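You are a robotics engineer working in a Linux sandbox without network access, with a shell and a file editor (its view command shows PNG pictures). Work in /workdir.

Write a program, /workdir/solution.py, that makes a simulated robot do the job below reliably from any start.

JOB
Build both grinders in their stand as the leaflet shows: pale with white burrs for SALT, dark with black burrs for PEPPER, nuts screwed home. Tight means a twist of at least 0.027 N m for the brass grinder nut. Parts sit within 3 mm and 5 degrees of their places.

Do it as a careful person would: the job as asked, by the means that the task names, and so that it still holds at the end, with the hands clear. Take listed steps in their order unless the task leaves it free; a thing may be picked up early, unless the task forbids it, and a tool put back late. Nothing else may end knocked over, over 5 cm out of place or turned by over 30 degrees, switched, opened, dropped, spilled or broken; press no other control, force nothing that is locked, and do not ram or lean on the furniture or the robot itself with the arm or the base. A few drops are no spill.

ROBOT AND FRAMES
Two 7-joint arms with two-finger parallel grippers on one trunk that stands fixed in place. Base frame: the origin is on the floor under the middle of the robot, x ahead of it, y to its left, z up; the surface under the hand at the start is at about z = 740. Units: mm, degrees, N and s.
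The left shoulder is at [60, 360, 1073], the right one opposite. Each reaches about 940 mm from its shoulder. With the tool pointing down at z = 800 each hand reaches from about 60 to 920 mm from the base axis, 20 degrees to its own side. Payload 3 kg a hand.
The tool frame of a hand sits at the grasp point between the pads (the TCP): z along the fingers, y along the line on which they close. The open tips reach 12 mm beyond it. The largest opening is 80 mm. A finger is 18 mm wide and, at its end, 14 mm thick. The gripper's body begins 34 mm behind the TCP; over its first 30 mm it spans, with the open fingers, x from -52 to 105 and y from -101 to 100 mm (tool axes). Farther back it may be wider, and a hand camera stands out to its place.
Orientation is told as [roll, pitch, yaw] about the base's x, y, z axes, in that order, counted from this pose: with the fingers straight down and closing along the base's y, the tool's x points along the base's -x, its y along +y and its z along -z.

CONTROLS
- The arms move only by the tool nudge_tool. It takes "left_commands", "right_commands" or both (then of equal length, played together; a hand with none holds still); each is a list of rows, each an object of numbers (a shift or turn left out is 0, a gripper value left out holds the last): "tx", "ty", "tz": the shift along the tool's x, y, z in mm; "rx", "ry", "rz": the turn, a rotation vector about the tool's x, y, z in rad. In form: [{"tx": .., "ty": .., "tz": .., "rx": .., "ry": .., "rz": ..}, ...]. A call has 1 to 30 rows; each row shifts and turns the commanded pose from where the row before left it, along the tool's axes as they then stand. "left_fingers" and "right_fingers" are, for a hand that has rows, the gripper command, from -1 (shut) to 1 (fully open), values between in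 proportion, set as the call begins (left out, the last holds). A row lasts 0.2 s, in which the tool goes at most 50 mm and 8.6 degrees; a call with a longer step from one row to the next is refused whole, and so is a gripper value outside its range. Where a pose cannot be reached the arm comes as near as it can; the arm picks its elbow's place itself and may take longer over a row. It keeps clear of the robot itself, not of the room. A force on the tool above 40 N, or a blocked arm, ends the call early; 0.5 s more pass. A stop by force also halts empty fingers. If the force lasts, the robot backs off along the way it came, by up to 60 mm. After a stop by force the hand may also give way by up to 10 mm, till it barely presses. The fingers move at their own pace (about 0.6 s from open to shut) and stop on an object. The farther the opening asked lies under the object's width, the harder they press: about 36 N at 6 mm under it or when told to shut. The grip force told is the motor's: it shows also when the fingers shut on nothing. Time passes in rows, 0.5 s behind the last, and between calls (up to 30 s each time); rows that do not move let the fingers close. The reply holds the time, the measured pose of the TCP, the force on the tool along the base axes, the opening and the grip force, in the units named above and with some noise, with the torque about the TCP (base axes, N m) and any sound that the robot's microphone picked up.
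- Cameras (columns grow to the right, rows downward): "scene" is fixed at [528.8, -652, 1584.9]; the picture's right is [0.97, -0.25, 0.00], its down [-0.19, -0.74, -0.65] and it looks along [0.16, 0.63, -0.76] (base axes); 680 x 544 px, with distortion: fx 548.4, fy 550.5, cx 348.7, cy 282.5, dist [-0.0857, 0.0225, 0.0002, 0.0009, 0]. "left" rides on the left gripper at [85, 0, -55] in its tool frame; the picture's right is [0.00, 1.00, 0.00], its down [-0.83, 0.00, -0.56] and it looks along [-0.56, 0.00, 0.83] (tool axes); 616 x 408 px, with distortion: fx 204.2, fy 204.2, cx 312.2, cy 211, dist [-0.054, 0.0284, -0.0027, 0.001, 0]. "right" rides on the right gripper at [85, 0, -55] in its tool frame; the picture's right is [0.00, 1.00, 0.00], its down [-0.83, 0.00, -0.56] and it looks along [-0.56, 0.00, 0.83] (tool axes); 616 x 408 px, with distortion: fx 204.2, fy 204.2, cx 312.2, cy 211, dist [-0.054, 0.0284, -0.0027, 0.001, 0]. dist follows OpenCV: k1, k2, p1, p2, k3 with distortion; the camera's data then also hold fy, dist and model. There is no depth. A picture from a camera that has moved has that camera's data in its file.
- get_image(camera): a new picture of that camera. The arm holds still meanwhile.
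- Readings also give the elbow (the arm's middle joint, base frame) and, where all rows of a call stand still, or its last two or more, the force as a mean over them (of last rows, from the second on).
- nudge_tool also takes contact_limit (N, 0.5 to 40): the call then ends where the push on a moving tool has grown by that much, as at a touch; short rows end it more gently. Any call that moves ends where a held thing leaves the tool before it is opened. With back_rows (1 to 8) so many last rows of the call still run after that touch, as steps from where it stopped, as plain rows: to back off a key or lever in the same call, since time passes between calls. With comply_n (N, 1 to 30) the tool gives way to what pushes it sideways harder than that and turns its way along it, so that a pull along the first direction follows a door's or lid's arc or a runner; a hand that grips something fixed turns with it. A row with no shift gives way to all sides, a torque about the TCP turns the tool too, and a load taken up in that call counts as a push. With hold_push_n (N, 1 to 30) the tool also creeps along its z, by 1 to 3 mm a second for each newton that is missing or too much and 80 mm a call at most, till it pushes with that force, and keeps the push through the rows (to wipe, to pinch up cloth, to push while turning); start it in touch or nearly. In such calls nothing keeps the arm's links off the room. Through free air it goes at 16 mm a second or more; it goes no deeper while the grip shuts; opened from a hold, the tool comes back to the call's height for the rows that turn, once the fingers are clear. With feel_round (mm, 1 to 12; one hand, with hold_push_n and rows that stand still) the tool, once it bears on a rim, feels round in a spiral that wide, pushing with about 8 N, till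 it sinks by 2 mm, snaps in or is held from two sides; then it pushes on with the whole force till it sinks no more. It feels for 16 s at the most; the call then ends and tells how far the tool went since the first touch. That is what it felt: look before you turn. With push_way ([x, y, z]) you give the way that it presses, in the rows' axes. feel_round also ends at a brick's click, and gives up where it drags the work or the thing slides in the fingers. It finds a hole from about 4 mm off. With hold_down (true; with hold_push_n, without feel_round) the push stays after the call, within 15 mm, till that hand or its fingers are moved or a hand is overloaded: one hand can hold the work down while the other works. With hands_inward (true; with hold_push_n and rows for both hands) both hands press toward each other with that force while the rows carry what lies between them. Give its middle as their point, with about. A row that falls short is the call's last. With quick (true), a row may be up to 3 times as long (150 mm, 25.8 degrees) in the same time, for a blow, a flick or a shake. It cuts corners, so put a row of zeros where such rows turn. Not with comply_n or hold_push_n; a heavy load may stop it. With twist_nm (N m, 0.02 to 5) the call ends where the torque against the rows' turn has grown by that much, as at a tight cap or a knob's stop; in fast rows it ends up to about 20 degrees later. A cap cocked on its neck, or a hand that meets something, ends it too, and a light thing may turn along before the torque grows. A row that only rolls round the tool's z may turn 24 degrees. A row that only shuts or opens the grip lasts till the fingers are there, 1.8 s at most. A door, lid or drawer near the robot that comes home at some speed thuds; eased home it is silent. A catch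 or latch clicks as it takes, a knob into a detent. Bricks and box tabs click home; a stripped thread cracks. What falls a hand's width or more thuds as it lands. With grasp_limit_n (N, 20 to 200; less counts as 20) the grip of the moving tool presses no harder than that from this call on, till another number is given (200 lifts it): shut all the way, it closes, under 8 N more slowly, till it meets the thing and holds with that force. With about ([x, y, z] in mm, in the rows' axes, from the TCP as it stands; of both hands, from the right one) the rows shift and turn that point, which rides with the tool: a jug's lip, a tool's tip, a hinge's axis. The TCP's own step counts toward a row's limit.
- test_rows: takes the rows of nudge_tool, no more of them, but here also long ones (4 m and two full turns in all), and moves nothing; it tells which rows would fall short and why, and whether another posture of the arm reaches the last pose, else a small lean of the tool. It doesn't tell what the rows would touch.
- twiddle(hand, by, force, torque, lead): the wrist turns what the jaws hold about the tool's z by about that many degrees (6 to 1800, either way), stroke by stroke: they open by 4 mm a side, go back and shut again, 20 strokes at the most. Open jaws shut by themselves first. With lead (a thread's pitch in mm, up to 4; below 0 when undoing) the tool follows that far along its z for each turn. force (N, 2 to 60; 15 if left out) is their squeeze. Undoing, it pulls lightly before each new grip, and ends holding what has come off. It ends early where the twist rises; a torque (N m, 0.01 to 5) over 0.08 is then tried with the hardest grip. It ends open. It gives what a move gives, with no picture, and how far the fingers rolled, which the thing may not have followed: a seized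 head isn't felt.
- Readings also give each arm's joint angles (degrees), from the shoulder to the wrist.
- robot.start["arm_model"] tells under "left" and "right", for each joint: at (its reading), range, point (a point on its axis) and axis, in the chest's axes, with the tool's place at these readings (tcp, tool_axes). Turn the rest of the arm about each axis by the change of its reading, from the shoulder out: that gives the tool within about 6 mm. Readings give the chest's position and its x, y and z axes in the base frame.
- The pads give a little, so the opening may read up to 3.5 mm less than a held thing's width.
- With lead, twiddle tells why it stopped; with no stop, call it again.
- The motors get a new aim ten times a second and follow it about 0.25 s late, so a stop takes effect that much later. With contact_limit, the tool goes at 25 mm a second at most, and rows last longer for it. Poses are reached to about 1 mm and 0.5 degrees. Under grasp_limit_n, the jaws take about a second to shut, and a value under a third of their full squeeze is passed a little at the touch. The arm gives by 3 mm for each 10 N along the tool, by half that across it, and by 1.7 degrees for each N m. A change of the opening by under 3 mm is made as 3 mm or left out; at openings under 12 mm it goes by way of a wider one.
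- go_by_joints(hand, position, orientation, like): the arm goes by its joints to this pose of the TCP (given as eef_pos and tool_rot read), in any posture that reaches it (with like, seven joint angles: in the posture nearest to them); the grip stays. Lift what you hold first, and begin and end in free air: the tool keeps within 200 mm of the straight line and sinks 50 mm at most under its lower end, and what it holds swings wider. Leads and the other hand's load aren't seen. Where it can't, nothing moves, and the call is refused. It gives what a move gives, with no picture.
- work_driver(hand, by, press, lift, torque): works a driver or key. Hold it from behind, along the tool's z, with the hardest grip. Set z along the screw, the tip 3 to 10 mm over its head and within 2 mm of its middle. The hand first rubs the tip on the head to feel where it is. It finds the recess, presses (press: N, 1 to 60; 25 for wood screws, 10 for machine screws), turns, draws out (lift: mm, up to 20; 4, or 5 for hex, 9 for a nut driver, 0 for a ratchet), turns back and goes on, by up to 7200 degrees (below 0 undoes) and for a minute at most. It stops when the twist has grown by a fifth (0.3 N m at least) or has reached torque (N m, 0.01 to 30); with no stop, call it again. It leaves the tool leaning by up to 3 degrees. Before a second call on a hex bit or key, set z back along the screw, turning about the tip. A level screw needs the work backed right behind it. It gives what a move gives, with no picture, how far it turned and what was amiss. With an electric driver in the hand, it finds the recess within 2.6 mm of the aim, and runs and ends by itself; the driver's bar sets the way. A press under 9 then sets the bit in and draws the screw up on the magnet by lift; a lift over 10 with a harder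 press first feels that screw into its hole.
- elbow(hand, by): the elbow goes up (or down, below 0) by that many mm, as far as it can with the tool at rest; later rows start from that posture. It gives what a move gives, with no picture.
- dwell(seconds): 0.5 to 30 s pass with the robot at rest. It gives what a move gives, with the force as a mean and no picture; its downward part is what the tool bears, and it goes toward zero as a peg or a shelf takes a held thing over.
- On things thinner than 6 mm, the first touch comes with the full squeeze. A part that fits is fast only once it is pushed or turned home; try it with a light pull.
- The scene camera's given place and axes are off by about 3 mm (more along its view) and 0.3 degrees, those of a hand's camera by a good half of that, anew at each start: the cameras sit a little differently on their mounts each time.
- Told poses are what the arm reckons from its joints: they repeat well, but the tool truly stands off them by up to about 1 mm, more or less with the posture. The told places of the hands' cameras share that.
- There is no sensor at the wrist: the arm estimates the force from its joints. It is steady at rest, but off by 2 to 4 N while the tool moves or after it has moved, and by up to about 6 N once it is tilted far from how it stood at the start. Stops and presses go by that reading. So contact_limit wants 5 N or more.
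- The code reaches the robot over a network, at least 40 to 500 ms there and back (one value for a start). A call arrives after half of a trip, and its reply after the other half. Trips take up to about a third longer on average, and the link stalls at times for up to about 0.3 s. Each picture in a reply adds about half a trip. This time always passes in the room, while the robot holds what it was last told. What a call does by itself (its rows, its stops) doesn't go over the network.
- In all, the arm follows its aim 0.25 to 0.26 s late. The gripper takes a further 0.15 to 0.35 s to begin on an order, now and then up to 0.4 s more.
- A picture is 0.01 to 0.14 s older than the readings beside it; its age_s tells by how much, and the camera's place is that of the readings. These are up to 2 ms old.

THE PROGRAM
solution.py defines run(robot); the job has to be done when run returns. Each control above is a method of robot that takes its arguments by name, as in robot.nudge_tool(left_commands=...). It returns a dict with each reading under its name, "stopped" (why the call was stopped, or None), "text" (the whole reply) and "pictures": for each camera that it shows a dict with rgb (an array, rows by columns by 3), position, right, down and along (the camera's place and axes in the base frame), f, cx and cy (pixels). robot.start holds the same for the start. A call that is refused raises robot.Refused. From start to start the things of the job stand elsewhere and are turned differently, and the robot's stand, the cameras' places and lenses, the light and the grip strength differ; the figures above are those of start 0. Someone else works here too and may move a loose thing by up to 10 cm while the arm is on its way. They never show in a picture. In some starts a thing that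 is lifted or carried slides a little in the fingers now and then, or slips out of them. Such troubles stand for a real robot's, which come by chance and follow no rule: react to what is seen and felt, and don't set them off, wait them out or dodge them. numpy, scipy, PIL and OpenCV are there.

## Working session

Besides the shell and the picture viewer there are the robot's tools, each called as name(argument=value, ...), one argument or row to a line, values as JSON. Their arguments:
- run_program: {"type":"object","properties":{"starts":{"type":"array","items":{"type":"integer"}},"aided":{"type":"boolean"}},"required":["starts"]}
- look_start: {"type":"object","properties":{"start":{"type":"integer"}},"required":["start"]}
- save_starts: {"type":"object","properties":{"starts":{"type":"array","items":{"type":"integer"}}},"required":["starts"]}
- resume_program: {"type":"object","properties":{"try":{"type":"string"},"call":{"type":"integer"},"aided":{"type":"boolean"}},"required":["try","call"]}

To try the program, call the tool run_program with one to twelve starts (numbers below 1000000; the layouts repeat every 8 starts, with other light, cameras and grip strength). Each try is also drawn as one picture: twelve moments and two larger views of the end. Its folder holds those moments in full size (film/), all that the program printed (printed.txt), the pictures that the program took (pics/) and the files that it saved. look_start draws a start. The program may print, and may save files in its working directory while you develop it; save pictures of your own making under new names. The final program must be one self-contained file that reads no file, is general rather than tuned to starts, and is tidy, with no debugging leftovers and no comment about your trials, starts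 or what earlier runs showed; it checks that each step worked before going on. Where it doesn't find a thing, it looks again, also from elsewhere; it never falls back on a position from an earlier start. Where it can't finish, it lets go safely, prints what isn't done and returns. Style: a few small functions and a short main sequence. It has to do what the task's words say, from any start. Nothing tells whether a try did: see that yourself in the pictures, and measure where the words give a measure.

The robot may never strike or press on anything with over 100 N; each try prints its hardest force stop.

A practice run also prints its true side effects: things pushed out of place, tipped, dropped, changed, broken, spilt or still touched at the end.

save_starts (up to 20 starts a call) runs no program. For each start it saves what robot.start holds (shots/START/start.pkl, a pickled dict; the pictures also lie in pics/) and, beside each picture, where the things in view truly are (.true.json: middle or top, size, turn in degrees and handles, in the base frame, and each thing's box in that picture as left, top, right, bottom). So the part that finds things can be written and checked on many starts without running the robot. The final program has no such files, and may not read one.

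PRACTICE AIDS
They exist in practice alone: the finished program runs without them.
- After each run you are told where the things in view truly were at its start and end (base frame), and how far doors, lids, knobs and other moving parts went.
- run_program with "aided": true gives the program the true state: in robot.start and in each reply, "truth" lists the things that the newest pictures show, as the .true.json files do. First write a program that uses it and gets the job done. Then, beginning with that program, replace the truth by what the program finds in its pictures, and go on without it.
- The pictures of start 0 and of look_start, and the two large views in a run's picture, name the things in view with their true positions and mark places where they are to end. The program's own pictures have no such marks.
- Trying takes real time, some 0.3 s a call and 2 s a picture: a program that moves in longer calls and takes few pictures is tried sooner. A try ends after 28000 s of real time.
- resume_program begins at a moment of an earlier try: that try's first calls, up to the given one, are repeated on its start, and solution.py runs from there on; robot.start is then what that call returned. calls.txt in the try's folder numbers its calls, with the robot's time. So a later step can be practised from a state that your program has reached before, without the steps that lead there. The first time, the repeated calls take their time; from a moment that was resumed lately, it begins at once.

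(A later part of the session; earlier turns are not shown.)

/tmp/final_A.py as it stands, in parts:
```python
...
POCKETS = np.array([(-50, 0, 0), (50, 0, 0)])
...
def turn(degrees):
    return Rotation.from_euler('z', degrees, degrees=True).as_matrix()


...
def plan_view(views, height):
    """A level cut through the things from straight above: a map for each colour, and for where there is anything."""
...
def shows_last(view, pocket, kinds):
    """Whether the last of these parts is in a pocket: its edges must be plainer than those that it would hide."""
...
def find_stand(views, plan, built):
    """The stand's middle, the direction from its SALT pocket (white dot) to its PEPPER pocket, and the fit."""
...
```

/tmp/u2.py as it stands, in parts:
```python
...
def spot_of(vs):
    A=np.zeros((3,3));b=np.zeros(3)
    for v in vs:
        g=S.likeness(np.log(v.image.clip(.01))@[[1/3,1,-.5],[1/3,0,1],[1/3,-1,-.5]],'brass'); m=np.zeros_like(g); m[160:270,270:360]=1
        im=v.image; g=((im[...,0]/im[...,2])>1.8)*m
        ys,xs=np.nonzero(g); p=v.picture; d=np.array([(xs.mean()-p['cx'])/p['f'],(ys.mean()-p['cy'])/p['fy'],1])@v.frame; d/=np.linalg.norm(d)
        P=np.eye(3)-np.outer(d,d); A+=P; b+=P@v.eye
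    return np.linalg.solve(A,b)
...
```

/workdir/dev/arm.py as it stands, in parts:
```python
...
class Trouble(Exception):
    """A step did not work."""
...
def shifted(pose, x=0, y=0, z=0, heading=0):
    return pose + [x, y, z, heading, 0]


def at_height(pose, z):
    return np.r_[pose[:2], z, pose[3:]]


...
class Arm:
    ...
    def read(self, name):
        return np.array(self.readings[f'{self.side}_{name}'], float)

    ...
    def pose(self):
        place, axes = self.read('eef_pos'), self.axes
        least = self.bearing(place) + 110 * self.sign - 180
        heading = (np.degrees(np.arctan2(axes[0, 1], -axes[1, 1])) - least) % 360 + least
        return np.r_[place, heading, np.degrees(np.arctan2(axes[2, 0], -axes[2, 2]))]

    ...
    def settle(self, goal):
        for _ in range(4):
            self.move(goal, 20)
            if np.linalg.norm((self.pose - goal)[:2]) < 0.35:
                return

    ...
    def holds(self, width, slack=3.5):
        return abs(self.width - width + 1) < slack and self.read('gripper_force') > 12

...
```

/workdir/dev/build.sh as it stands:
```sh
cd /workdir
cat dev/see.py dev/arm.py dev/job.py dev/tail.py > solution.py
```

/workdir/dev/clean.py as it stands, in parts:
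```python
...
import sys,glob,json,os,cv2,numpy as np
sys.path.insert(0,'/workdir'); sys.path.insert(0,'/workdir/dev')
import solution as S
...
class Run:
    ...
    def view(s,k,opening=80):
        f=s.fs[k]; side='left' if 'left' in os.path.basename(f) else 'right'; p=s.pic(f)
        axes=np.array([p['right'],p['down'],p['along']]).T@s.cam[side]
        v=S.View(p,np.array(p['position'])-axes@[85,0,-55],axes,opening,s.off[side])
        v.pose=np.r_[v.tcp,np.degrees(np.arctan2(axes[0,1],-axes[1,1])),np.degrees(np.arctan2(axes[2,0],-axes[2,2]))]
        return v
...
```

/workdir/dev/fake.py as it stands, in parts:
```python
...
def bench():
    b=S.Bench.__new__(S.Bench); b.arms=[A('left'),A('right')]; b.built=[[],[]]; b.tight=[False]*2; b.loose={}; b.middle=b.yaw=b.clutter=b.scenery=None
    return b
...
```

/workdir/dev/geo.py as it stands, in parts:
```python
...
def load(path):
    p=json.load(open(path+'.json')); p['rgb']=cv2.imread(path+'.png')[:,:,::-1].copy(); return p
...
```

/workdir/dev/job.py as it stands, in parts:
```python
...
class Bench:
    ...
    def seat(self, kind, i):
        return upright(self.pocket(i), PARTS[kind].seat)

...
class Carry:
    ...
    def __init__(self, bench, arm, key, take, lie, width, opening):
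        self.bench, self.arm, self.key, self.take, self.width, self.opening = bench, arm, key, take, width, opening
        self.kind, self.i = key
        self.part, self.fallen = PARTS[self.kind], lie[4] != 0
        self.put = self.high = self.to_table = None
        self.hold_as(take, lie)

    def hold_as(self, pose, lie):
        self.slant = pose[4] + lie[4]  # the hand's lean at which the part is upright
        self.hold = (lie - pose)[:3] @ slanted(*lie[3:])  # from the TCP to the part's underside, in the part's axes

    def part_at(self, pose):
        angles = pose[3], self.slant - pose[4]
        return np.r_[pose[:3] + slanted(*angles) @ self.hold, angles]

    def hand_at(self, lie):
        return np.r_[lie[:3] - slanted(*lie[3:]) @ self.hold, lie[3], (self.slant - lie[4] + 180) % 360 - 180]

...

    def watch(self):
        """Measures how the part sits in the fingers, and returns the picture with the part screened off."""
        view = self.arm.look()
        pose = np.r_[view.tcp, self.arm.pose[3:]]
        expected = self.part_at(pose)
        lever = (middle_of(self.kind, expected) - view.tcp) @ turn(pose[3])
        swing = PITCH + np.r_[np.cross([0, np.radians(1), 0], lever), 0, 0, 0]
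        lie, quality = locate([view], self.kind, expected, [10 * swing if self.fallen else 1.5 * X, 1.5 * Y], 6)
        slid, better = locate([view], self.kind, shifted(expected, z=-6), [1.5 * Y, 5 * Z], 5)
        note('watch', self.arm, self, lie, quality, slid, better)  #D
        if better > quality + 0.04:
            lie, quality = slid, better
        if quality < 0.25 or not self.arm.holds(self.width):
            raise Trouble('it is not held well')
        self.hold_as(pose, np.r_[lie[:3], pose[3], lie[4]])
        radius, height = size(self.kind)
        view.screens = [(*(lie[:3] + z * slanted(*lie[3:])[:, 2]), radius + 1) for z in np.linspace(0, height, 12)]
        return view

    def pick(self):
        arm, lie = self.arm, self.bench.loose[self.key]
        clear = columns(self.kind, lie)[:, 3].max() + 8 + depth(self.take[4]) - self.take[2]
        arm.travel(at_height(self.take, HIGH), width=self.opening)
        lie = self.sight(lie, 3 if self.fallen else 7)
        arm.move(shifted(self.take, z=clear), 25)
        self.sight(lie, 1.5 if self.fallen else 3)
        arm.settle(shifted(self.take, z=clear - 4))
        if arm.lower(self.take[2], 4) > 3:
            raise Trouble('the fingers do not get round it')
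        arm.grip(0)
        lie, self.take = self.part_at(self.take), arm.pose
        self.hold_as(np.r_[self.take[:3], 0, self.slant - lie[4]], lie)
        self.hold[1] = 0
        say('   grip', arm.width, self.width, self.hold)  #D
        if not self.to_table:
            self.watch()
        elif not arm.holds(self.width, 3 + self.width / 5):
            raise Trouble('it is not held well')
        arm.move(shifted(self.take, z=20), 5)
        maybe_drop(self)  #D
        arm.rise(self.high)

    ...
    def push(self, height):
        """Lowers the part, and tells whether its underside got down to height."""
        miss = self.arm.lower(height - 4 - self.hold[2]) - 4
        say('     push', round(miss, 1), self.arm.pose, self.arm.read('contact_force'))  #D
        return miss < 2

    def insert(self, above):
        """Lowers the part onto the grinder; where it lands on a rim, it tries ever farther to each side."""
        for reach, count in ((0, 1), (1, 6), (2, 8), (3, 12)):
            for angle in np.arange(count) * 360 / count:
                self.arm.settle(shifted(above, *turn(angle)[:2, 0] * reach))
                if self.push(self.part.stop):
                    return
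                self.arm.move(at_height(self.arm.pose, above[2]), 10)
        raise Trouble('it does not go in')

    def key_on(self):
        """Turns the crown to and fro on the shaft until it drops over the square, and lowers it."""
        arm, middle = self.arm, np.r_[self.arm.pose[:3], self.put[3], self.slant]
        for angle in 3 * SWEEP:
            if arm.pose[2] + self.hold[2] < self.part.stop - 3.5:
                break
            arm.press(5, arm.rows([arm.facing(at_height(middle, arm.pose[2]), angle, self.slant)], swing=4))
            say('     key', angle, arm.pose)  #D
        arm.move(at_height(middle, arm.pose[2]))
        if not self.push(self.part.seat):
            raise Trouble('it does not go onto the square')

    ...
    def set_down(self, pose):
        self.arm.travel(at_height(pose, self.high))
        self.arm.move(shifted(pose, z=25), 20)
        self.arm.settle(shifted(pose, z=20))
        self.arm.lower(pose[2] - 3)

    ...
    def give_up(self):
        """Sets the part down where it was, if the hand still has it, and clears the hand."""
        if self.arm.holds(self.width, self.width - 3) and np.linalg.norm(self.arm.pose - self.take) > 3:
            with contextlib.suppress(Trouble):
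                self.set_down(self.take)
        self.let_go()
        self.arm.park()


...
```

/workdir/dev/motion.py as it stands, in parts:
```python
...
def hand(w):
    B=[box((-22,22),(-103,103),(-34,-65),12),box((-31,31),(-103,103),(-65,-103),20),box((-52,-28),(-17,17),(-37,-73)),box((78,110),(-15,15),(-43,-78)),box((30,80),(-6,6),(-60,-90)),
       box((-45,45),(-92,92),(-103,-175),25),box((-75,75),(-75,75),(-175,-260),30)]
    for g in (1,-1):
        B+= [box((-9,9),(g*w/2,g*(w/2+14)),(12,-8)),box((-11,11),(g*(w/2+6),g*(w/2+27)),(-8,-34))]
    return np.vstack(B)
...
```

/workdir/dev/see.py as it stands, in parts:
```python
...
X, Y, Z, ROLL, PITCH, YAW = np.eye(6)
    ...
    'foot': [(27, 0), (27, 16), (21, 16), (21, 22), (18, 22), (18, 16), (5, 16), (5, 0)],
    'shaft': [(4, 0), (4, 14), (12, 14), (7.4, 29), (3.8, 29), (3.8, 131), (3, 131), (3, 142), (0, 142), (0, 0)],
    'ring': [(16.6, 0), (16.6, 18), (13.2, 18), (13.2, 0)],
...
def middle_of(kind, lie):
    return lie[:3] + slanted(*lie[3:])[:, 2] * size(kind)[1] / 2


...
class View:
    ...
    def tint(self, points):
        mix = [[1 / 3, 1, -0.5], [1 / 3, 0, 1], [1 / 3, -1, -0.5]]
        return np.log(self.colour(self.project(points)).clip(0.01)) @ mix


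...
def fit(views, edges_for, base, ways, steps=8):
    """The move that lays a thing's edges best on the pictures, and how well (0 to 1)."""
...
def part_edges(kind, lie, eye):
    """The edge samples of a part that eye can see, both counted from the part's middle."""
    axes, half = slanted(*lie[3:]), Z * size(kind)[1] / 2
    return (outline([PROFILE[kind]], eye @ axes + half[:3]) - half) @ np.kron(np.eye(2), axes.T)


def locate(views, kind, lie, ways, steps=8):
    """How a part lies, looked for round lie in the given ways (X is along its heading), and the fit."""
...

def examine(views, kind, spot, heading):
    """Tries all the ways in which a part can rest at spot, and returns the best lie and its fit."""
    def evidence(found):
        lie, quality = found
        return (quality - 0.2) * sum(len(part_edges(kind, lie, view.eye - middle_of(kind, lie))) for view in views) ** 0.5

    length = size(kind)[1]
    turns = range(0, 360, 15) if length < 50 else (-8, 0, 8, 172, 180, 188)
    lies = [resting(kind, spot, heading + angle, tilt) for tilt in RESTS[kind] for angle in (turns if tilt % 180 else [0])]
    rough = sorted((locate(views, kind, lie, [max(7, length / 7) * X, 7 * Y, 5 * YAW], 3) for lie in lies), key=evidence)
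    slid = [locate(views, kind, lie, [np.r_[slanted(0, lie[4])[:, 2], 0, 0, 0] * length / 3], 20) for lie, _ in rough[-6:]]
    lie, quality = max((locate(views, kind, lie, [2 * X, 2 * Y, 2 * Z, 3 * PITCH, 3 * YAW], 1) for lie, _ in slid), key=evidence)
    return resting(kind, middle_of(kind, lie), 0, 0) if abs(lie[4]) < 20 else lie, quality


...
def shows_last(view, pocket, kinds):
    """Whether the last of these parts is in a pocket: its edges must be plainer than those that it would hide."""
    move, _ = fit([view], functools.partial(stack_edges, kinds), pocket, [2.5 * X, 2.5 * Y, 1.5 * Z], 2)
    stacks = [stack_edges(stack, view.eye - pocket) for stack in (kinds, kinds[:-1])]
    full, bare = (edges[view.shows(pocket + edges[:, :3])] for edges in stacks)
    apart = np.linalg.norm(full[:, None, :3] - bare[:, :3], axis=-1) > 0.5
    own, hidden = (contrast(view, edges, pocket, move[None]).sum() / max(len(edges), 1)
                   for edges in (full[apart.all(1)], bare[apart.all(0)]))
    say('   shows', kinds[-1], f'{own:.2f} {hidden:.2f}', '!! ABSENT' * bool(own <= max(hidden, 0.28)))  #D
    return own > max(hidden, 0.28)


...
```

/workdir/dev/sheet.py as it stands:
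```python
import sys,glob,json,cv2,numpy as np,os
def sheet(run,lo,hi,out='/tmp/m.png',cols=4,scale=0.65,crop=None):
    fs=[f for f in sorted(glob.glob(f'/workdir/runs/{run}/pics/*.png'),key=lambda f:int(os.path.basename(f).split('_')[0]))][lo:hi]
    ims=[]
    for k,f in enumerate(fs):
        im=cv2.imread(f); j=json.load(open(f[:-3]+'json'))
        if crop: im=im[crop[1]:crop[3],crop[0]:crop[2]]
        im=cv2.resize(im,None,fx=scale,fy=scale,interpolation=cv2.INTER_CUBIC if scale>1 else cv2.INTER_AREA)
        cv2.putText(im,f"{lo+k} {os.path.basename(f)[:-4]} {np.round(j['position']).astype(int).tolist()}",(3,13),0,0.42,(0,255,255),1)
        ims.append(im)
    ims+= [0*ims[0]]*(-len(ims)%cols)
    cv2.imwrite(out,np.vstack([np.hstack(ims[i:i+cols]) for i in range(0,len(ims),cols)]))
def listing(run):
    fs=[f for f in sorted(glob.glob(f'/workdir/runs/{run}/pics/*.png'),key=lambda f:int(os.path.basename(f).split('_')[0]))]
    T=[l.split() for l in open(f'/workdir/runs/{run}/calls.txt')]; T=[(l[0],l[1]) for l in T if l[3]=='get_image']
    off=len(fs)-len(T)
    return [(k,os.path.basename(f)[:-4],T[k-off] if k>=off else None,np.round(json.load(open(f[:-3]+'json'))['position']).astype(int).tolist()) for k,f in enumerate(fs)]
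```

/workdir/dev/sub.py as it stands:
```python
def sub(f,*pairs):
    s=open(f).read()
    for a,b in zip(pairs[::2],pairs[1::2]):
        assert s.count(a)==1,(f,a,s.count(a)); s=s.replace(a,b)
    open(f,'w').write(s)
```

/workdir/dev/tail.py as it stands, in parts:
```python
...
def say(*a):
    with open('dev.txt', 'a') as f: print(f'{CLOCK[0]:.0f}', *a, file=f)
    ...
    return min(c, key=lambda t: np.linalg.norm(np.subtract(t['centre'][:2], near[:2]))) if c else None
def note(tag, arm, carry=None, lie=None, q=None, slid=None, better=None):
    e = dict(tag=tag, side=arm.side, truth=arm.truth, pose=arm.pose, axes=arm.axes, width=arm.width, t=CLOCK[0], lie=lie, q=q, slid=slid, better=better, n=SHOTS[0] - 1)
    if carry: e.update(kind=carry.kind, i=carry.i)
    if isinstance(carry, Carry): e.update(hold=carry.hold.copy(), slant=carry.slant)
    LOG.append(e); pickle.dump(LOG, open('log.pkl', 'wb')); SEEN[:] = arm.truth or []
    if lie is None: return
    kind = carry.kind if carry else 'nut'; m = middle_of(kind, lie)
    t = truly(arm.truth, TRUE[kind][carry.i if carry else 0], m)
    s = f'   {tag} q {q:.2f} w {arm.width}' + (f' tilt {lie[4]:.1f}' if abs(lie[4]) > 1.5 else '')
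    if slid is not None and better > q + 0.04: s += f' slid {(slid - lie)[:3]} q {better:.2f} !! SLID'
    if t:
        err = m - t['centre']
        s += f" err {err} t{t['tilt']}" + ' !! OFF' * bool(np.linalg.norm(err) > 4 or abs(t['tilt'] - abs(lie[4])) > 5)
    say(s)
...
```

```bash
cd /workdir && python - <<'EOF'
import sys; sys.path.insert(0,'/workdir/dev')
from sub import sub
sub('dev/see.py',"(3.8, 131), (3, 131), (3, 142), (0, 142), (0, 0)]","(3.8, 131), (2.6, 131), (2.6, 141), (1.2, 143), (0, 143), (0, 0)]")
from sheet import *
L=listing('034_start46')
for l in L[28:56]: print(l)
print(open('/workdir/runs/034_start46/printed.txt').read())
sheet('034_start46',37,39,cols=2,scale=1.5); a=cv2.imread('/tmp/m.png')
sheet('034_start46',51,53,cols=2,scale=1.5); b=cv2.imread('/tmp/m.png'); cv2.imwrite('/tmp/m.png',np.vstack([a,b]))
EOF
sh dev/build.sh; ls /tmp/*.py | head -80; grep -l shows_last /tmp/*.py
```

```text
(28, '124_right', ('100', '165.7'), [949, -219, 998])
(29, '133_right', ('108', '176.8'), [950, -218, 951])
(30, '138_right', ('112', '184.3'), [787, -6, 1119])
(31, '142_right', ('115', '189.1'), [854, 27, 982])
(32, '155_right', ('127', '206.6'), [707, -45, 893])
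(33, '160_right', ('131', '212.8'), [950, -154, 1029])
(34, '162_right', ('133', '214.7'), [950, -153, 998])
(35, '168_right', ('138', '222.0'), [951, -154, 951])
(36, '172_right', ('142', '229.0'), [774, -105, 1118])
(37, '176_right', ('145', '233.7'), [846, -79, 982])
(38, '189_right', ('157', '251.2'), [703, -129, 890])
(39, '197_left', ('164', '264.2'), [668, 110, 1033])
(40, '199_left', ('166', '266.5'), [782, 109, 1032])
(41, '201_left', ('168', '268.9'), [887, 110, 1033])
(42, '203_left', ('170', '271.7'), [897, 339, 1034])
(43, '205_left', ('172', '274.1'), [782, 339, 1033])
(44, '208_left', ('174', '276.4'), [669, 340, 1033])
(45, '212_right', ('178', '282.9'), [669, -110, 1033])
(46, '214_right', ('180', '285.2'), [783, -112, 1033])
(47, '216_right', ('182', '287.4'), [887, -110, 1033])
(48, '218_right', ('184', '290.6'), [897, -340, 1033])
(49, '221_right', ('186', '292.9'), [784, -340, 1032])
(50, '223_right', ('188', '295.2'), [669, -340, 1033])
(51, '228_right', ('192', '330.8'), [703, -130, 890])
(52, '239_left', ('202', '348.9'), [680, 207, 1026])
(53, '241_left', ('204', '351.9'), [679, 207, 862])
(54, '248_left', ('211', '361.1'), [680, 207, 839])
(55, '253_left', ('215', '368.7'), [791, 9, 1026])
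The shaft for PEPPER: it is not seen in its place
SALT: built
PEPPER: built

/tmp/a.py
/tmp/b.py
/tmp/c.py
/tmp/d.py
/tmp/e.py
/tmp/ed.py
/tmp/final_A.py
/tmp/probe2.py
/tmp/solution_025.py
/tmp/solution_029.py
/tmp/t1.py
/tmp/t10.py
/tmp/t11.py
/tmp/t12.py
/tmp/t13.py
/tmp/t14.py
/tmp/t2.py
/tmp/t3.py
/tmp/t4.py
/tmp/t5.py
/tmp/t6.py
/tmp/t7.py
/tmp/t8.py
/tmp/t9.py
/tmp/u1.py
/tmp/u2.py
/tmp/v.py
/tmp/v1.py
/tmp/v2.py
/tmp/v3.py
/tmp/v4.py
/tmp/final_A.py
/tmp/probe2.py
/tmp/solution_029.py
```

View /tmp/m.png

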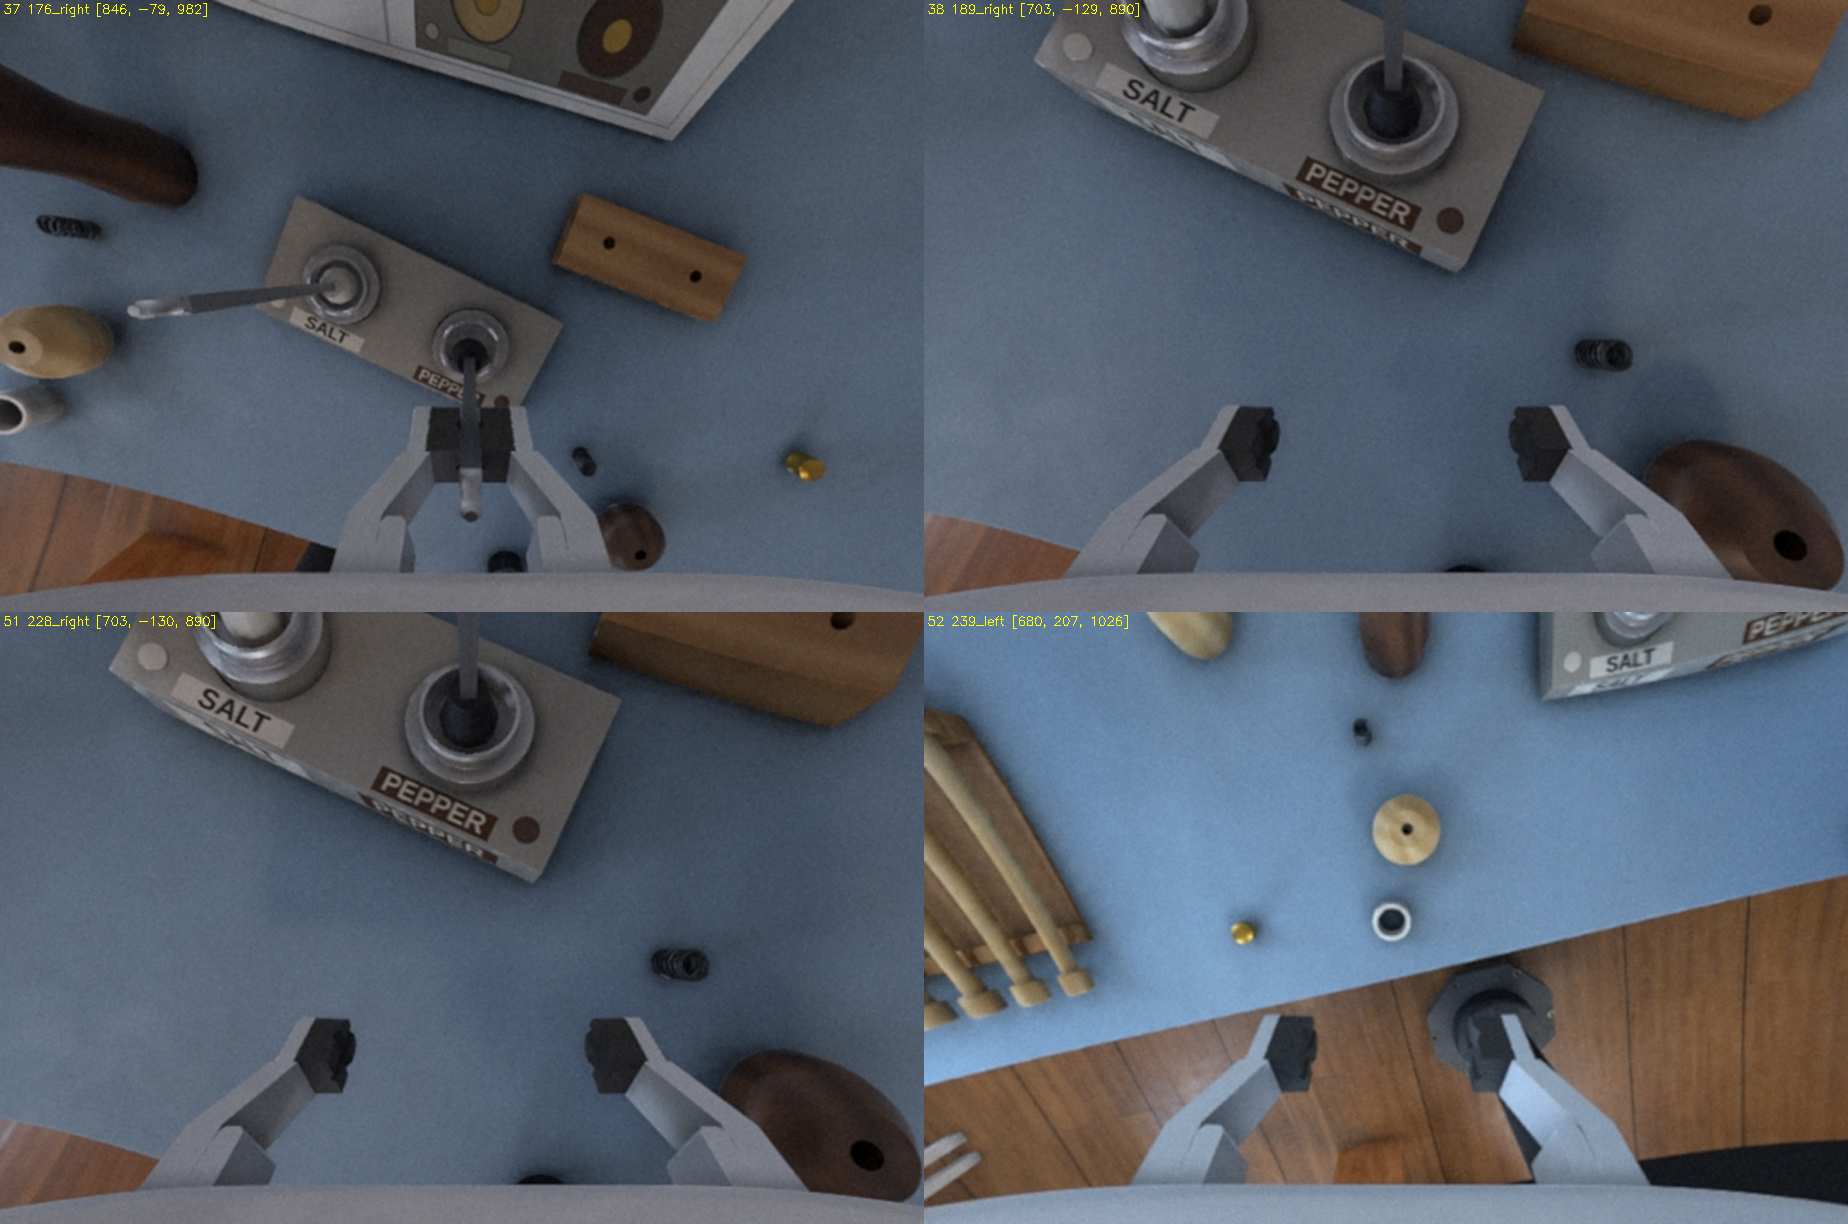

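```bash
cd /workdir && cat > /tmp/v5.py <<'EOF'
import sys; sys.path.insert(0,"/workdir/dev")
from clean import *
import pickle
out=[]
for run in sorted(os.path.basename(d) for d in glob.glob('/workdir/runs/03[34]_*'))[int(sys.argv[1])::2]:
    R=Run(run); n0=len([f for f in R.fs if os.path.basename(f).startswith('000_')])
    vs=[R.view(k) for k in range(n0,n0+12)]
    middle,yaw,q=S.find_stand(vs,S.plan_view(vs,18),[[],[]])
    P=[middle+S.turn(yaw)@p for p in S.POCKETS]; checks=[]
    for k in range(n0+12,len(R.fs)):
        if 'scene' in R.fs[k]: continue
        v=R.view(k)
        if not 33<v.pose[4]<47: continue
        ahead=v.tcp+130*S.turn(v.pose[3])[:,0]
        d=[np.linalg.norm((ahead-p)[:2]) for p in P]
        if min(d)<12: checks.append((k,int(np.argmin(d)),v.pose.round().tolist()))
    out.append((run,middle,yaw,checks)); print(run,len(checks),[c[1] for c in checks],flush=True)
pickle.dump(out,open(f'/tmp/v5_{sys.argv[1]}.pkl','wb'))
EOF
python /tmp/v5.py 0 > /tmp/a0.txt & python /tmp/v5.py 1 > /tmp/a1.txt; wait; cat /tmp/a0.txt /tmp/a1.txt | sort
```

```text
033_start36 14 [0, 1, 0, 1, 0, 1, 0, 1, 1, 0, 0, 1, 0, 1]
033_start37 14 [0, 1, 0, 1, 0, 1, 0, 1, 1, 0, 0, 1, 0, 1]
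033_start38 14 [0, 1, 0, 1, 0, 1, 0, 1, 1, 0, 0, 1, 0, 1]
033_start39 14 [0, 1, 0, 1, 0, 1, 0, 1, 1, 0, 0, 1, 0, 1]
033_start40 14 [0, 1, 0, 1, 0, 1, 0, 1, 1, 0, 0, 1, 0, 1]
033_start41 14 [0, 1, 0, 1, 0, 1, 0, 1, 1, 0, 0, 1, 0, 1]
033_start42 14 [0, 1, 0, 1, 0, 1, 0, 1, 1, 0, 0, 1, 0, 1]
033_start43 14 [0, 1, 0, 1, 0, 1, 0, 1, 1, 0, 0, 1, 0, 1]
034_start44 14 [0, 1, 0, 1, 0, 1, 0, 1, 1, 0, 0, 1, 0, 1]
034_start45 14 [0, 1, 0, 1, 0, 1, 0, 1, 1, 0, 0, 1, 0, 1]
034_start46 15 [0, 1, 0, 1, 1, 0, 1, 0, 1, 1, 0, 0, 1, 0, 1]
034_start47 12 [0, 1, 0, 1, 0, 1, 0, 1, 1, 0, 0, 1]
034_start48 14 [0, 1, 0, 1, 0, 1, 0, 1, 1, 0, 0, 1, 0, 1]
034_start49 14 [0, 1, 0, 1, 0, 1, 0, 1, 1, 0, 0, 1, 0, 1]
034_start50 14 [0, 1, 0, 1, 0, 1, 0, 1, 1, 0, 0, 1, 0, 1]
034_start51 9 [0, 1, 0, 1, 1, 1, 1, 1, 1]
034_start52 14 [0, 1, 0, 1, 0, 1, 0, 1, 1, 0, 0, 1, 0, 1]
034_start53 27 [0, 1, 0, 1, 0, 1, 0, 1, 1, 0, 0, 1, 0, 1, 1, 1, 1, 1, 1, 1, 1, 1, 1, 1, 1, 1, 1]
034_start54 14 [0, 1, 0, 1, 0, 1, 0, 1, 1, 0, 0, 1, 0, 1]
034_start55 14 [0, 1, 0, 1, 0, 1, 0, 1, 1, 0, 0, 1, 0, 1]
```

```bash
cd /workdir && cat > /tmp/v6.py <<'EOF'
import sys; sys.path.insert(0,"/workdir/dev")
from clean import *
import pickle,functools
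D=pickle.load(open('/tmp/v5_0.pkl','rb'))+pickle.load(open('/tmp/v5_1.pkl','rb'))
K=list(S.PARTS); rec=[]
S.say=lambda *a:rec.append(a)
res={k:[] for k in K}; neg={k:[] for k in K}
for run,middle,yaw,checks in sorted(D,key=lambda d:d[0]):
    if run[-2:] in ('51',): checks=checks[:3]
    if run[-2:]=='46': checks=checks[:4]+checks[5:]
    R=Run(run)
    for n,(k,i,pose) in enumerate(checks[:14]):
        kind=K[n//2]; v=R.view(k); p=middle+S.turn(yaw)@S.POCKETS[i]
        S.shows_last(v,p,K[:n//2+1]); res[kind].append((*map(float,rec[-1][2].split()),run[-2:],i,pose[2],pose[4]))
        if n//2<6:
            S.shows_last(v,p,K[:n//2+2]); neg[K[n//2+1]].append((*map(float,rec[-1][2].split()),run[-2:],i))
for k in K:
    print(k,'PRESENT worst',sorted(res[k],key=lambda r:r[0]-max(r[1],.28))[:5])
    print('      ABSENT worst',sorted(neg[k],key=lambda r:-(r[0]-max(r[1],.28)))[:4])
EOF
python /tmp/v6.py
```

```text
foot PRESENT worst [(0.48, 0.37, '48', 0, 789.0, 38.0), (0.47, 0.34, '40', 1, 789.0, 38.0), (0.51, 0.37, '41', 1, 789.0, 38.0), (0.51, 0.37, '43', 1, 789.0, 38.0), (0.54, 0.4, '44', 1, 811.0, 38.0)]
      ABSENT worst []
shaft PRESENT worst [(0.28, 0.1, '39', 1, 794.0, 38.0), (0.28, 0.11, '46', 1, 794.0, 38.0), (0.29, 0.09, '38', 1, 793.0, 38.0), (0.3, 0.09, '52', 1, 794.0, 38.0), (0.3, 0.08, '54', 1, 794.0, 38.0)]
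      ABSENT worst [(0.3, 0.54, '54', 1), (0.27, 0.52, '46', 1), (0.28, 0.54, '46', 0), (0.27, 0.55, '41', 0)]
ring PRESENT worst [(0.42, 0.2, '52', 1, 805.0, 38.0), (0.43, 0.18, '38', 1, 805.0, 38.0), (0.43, 0.21, '45', 1, 804.0, 38.0), (0.44, 0.2, '39', 1, 804.0, 38.0), (0.44, 0.19, '46', 1, 806.0, 38.0)]
      ABSENT worst [(0.4, 0.45, '49', 0), (0.41, 0.46, '41', 0), (0.38, 0.45, '42', 0), (0.4, 0.48, '50', 0)]
spring PRESENT worst [(0.38, 0.36, '40', 0, 820.0, 38.0), (0.45, 0.39, '45', 0, 821.0, 38.0), (0.39, 0.33, '55', 0, 819.0, 45.0), (0.36, 0.28, '38', 0, 819.0, 45.0), (0.36, 0.21, '40', 1, 820.0, 38.0)]
      ABSENT worst [(0.19, 0.28, '49', 0), (0.19, 0.29, '48', 0), (0.17, 0.27, '47', 0), (0.2, 0.32, '43', 0)]
body PRESENT worst [(0.4, 0.06, '41', 1, 806.0, 38.0), (0.42, 0.09, '49', 1, 805.0, 38.0), (0.45, 0.06, '43', 1, 804.0, 45.0), (0.45, 0.08, '46', 1, 805.0, 45.0), (0.45, 0.07, '52', 1, 806.0, 45.0)]
      ABSENT worst [(0.21, 0.41, '45', 1), (0.21, 0.41, '49', 1), (0.18, 0.38, '40', 1), (0.19, 0.39, '46', 1)]
crown PRESENT worst [(0.29, 0.12, '46', 1, 887.0, 38.0), (0.29, 0.1, '52', 1, 887.0, 38.0), (0.31, 0.11, '53', 1, 887.0, 38.0), (0.32, 0.13, '45', 1, 888.0, 38.0), (0.33, 0.1, '47', 1, 887.0, 38.0)]
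      ABSENT worst [(0.0, 0.0, '36', 1), (0.0, 0.0, '36', 0), (0.0, 0.0, '37', 1), (0.0, 0.0, '37', 0)]
nut PRESENT worst [(0.05, 0.04, '53', 1, 932.0, 38.0), (0.44, 0.15, '44', 0, 932.0, 45.0), (0.44, 0.19, '52', 0, 932.0, 45.0), (0.46, 0.18, '41', 0, 932.0, 38.0), (0.46, 0.21, '46', 0, 933.0, 45.0)]
      ABSENT worst [(0.24, 0.0, '41', 0), (0.33, 0.41, '49', 1), (0.26, 0.42, '55', 0), (0.28, 0.45, '36', 0)]
```

```bash
cd /workdir && cp -r dev /tmp/dev_before_B && python - <<'EOF'
import sys; sys.path.insert(0,'/workdir/dev')
from sub import sub
sub('dev/see.py',
'''def examine(views, kind, spot, heading):
    """Tries all the ways in which a part can rest at spot, and returns the best lie and its fit."""
    def evidence(found):
        lie, quality = found
        return (quality - 0.2) * sum(len(part_edges(kind, lie, view.eye - middle_of(kind, lie))) for view in views) ** 0.5
''',
'''def locate_slid(view, kind, lie):
    """How a held part lies that may have slid down in the fingers, judged by its rims, and the fit."""
    def rims(eye):
        edges = part_edges(kind, lie, eye)
        return edges[abs(edges[:, 5]) < 0.3]

    ways = [np.r_[1.5 * turn(lie[3])[:, 1], 0, 0, 0], 7 * Z]
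    move, quality = fit([view], rims, middle_of(kind, lie) - (0, 0, 8), ways, 7)
    return lie + np.r_[move[:2], min(move[2] - 8, 0), 0, 0], quality


def wrong_end_up(views, kind, lie):
    """Whether the pictures speak against this lie: a nut's top is dark if it stands on its head, and only then."""
    if kind != 'nut' or 20 < abs(lie[4]) < 160:
        return False
    top = middle_of(kind, lie) + [[(0, 0, 7.5)]]
    return (np.median([view.tint(top)[0, 0, 0] for view in views]) < -1.4) != (abs(lie[4]) > 90)


def examine(views, kind, spot, heading):
    """Tries all the ways in which a part can rest at spot, and returns the best lie and its fit."""
    def evidence(found):
        lie, quality = found
        samples = sum(len(part_edges(kind, lie, view.eye - middle_of(kind, lie))) for view in views)
        return 0 if wrong_end_up(views, kind, lie) else (quality - 0.2) * samples ** 0.5
''',
'''    say('   shows', kinds[-1], f'{own:.2f} {hidden:.2f}', '!! ABSENT' * bool(own <= max(hidden, 0.28)))  #D
    return own > max(hidden, 0.28)''',
'''    least = max(0.8 * hidden if kinds[-1] == 'spring' else hidden, 0.24)
    say('   shows', kinds[-1], f'{own:.2f} {hidden:.2f}', '!! ABSENT' * bool(own <= least))  #D
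    return own > least''')
sub('dev/job.py',
'''        self.put = self.high = self.to_table = None
        self.hold_as(take, lie)
''','''        self.origin, self.put, self.high, self.to_table = lie, None, None, None
        self.hold_as(take, lie)
''',
'''    def watch(self):
''','''    def watch(self, lifted=True):
''',
'''        expected = self.part_at(pose)
        lever = (middle_of(self.kind, expected) - view.tcp) @ turn(pose[3])
        swing = PITCH + np.r_[np.cross([0, np.radians(1), 0], lever), 0, 0, 0]
        lie, quality = locate([view], self.kind, expected, [10 * swing if self.fallen else 1.5 * X, 1.5 * Y], 6)
        slid, better = locate([view], self.kind, shifted(expected, z=-6), [1.5 * Y, 5 * Z], 5)
        note('watch', self.arm, self, lie, quality, slid, better)  #D
        if better > quality + 0.04:
            lie, quality = slid, better
        if quality''','''        lie = self.part_at(pose)
        if self.fallen:
            lever = (middle_of(self.kind, lie) - view.tcp) @ turn(pose[3])
            swing = PITCH + np.r_[np.cross([0, np.radians(1), 0], lever), 0, 0, 0]
            lie, quality = locate([view], self.kind, lie, [10 * swing, 1.5 * Y], 6)
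        elif not lifted:
            lie, quality = locate([view], self.kind, lie, [1.5 * X, 1.5 * Y], 6)
        before = lie  #D
        if lifted:
            lie, quality = locate_slid(view, self.kind, lie)
        note('watch', self.arm, self, lie, quality, lie - before)  #D
        if quality''',
'''        if not self.to_table:
            self.watch()
        elif not arm.holds(self.width, 3 + self.width / 5):
            raise Trouble('it is not held well')
''','''        if not self.to_table:
            self.watch(lifted=False)
        elif not arm.holds(self.width, 3 + self.width / 5):
            raise Trouble('it is not held well')
        self.origin = self.part_at(self.take)
''',
'''        """Lowers the part, and tells whether its underside got down to height."""''',
'''        """Lowers the part, and tells how far above height its underside stops."""''',
'''        return miss < 2
''','''        return miss
''',
'''        """Lowers the part onto the grinder; where it lands on a rim, it tries ever farther to each side."""
        for reach, count in ((0, 1), (1, 6), (2, 8), (3, 12)):
            for angle in np.arange(count) * 360 / count:
                self.arm.settle(shifted(above, *turn(angle)[:2, 0] * reach))
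                if self.push(self.part.stop):
                    return
                self.arm.move(at_height(self.arm.pose, above[2]), 10)
        raise Trouble('it does not go in')
''','''        """Lowers the part onto the grinder; where it lands on a rim, it tries again along a spiral."""
        arm, gap, step = self.arm, self.part.entry - self.part.stop, 0
        for tries_left in reversed(range(50)):
            arm.settle(shifted(above, *turn(137.5 * step)[:2, 0] * 0.45 * step ** 0.5))
            miss = self.push(self.part.stop)
            if miss < 2:
                return
            if not tries_left:
                raise Trouble('it does not go in')
            step = step + 1 if tries_left > 1 else 0
            if miss > gap + 1.5:  # higher than the rim, so it has slid in the fingers
                say('     !! RECAL', round(miss - gap, 1))  #D
                self.hold[2] -= miss - gap
                step = 0
            above = at_height(above, arm.pose[2] + min(gap, 12) + 1.5)
            arm.move(at_height(arm.pose, above[2]), 10)
''',
'''        if not self.push(self.part.seat):''','''        if self.push(self.part.seat) > 4:''',
'''        """Sets the part down where it was, if the hand still has it, and clears the hand."""
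        if self.arm.holds(self.width, self.width - 3) and np.linalg.norm(self.arm.pose - self.take) > 3:
            with contextlib.suppress(Trouble):
                self.set_down(self.take)
''','''        """Clears the hand. What it still holds goes back, except a nut that may have caught its thread."""
        place = self.part_at(self.arm.pose)[:3]
        caught = self.kind == 'nut' and np.linalg.norm(place - self.bench.seat(*self.key)[:3]) < 10
        if self.arm.holds(self.width, self.width - 3) and np.linalg.norm(place - self.origin[:3]) > 3 and not caught:
            with contextlib.suppress(Trouble):
                self.set_down(self.hand_at(self.origin))
''')
sub('dev/tail.py',
"def note(tag, arm, carry=None, lie=None, q=None, slid=None, better=None):","def note(tag, arm, carry=None, lie=None, q=None, slid=None, better=None):",
"""    if slid is not None and better > q + 0.04: s += f' slid {(slid - lie)[:3]} q {better:.2f} !! SLID'""",
"""    if slid is not None: s += f' slid {slid[2]:.1f}' + ' !! SLID' * bool(slid[2] < -1.6)""")
EOF
sh dev/build.sh; cat > /tmp/u3.py <<'EOF'
import sys; sys.path.insert(0,"/workdir/dev")
from clean import *
exec(open('/tmp/u2.py').read().split('sets=[]')[0].split('from clean import *')[1])
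for run in ('034_start47','034_start53'):
    R=Run(run); ks=[k for k,f in enumerate(R.fs) if abs(json.load(open(f[:-3]+'json'))['position'][2]-865.5)<2 and k>100]
    groups=[ks[i:i+4] for i in range(0,len(ks),4)][:12 if '47' in run else 2]
    for g in groups:
        vs=[R.view(k) for k in g]; spot=spot_of(vs)
        res=[S.examine(vs,'nut',spot+d,0) for d in ((0,0,0),(3,-2,0))]
        print(run,g,spot.round(),[(l[3:].round(),round(q,2)) for l,q in res],np.round([float(v.tint(np.r_[spot[:2],756.][None,None])[0,0,0]) for v in vs],1),flush=True)
EOF
time python /tmp/u3.py
```

```text
034_start47 [121, 122, 123, 124] [647. 345. 750.] [(array([ -2., 182.]), np.float32(0.5)), (array([ -0., 182.]), np.float32(0.5))] [-2.1 -2.2 -2.6 -2.6]
034_start47 [127, 128, 129, 130] [821. 297. 752.] [(array([81., 89.]), np.float32(0.45)), (array([81., 89.]), np.float32(0.45))] [-0.5 -0.7 -0.7 -0.4]
034_start47 [133, 134, 135, 136] [701. 219. 752.] [(array([0., 0.]), np.float32(0.52)), (array([0., 0.]), np.float32(0.52))] [-0.1 -0.1 -0.7 -0.5]
034_start47 [139, 140, 141, 142] [819. 340. 752.] [(array([85., 90.]), np.float32(0.45)), (array([86., 89.]), np.float32(0.45))] [-0.5 -0.8 -0.6 -0.6]
034_start47 [145, 146, 147, 148] [740. 218. 751.] [(array([0., 0.]), np.float32(0.52)), (array([0., 0.]), np.float32(0.52))] [-0.  -0.1 -0.7 -0.5]
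034_start47 [151, 152, 153, 154] [822. 339. 752.] [(array([86., 88.]), np.float32(0.45)), (array([86., 88.]), np.float32(0.45))] [-0.4 -0.7 -0.7 -0.7]
034_start47 [157, 158, 159, 160] [739. 219. 751.] [(array([0., 0.]), np.float32(0.53)), (array([0., 0.]), np.float32(0.53))] [ 0.  -0.  -0.6 -0.5]
034_start47 [163, 164, 165, 166] [813. 339. 752.] [(array([85., 88.]), np.float32(0.45)), (array([85., 88.]), np.float32(0.45))] [-0.5 -0.7 -0.7 -0.7]
034_start47 [169, 170, 171, 172] [699. 219. 751.] [(array([0., 0.]), np.float32(0.53)), (array([0., 0.]), np.float32(0.53))] [ 0.  -0.  -0.6 -0.5]
034_start47 [175, 176, 177, 178] [815. 339. 752.] [(array([86., 91.]), np.float32(0.45)), (array([86., 89.]), np.float32(0.45))] [-0.5 -0.7 -0.7 -0.5]
034_start53 [111, 112, 113, 114] [ 813. -348.  751.] [(array([236.,  91.]), np.float32(0.46)), (array([236.,  92.]), np.float32(0.46))] [-0.6 -0.4 -0.4 -0.5]
034_start53 [117, 118, 119, 120] [ 699. -258.  750.] [(array([0., 0.]), np.float32(0.51)), (array([0., 0.]), np.float32(0.51))] [-0.3 -0.2 -0.5 -0.4]
real	1m7.275s
user	1m7.271s
sys	0m0.356s
```

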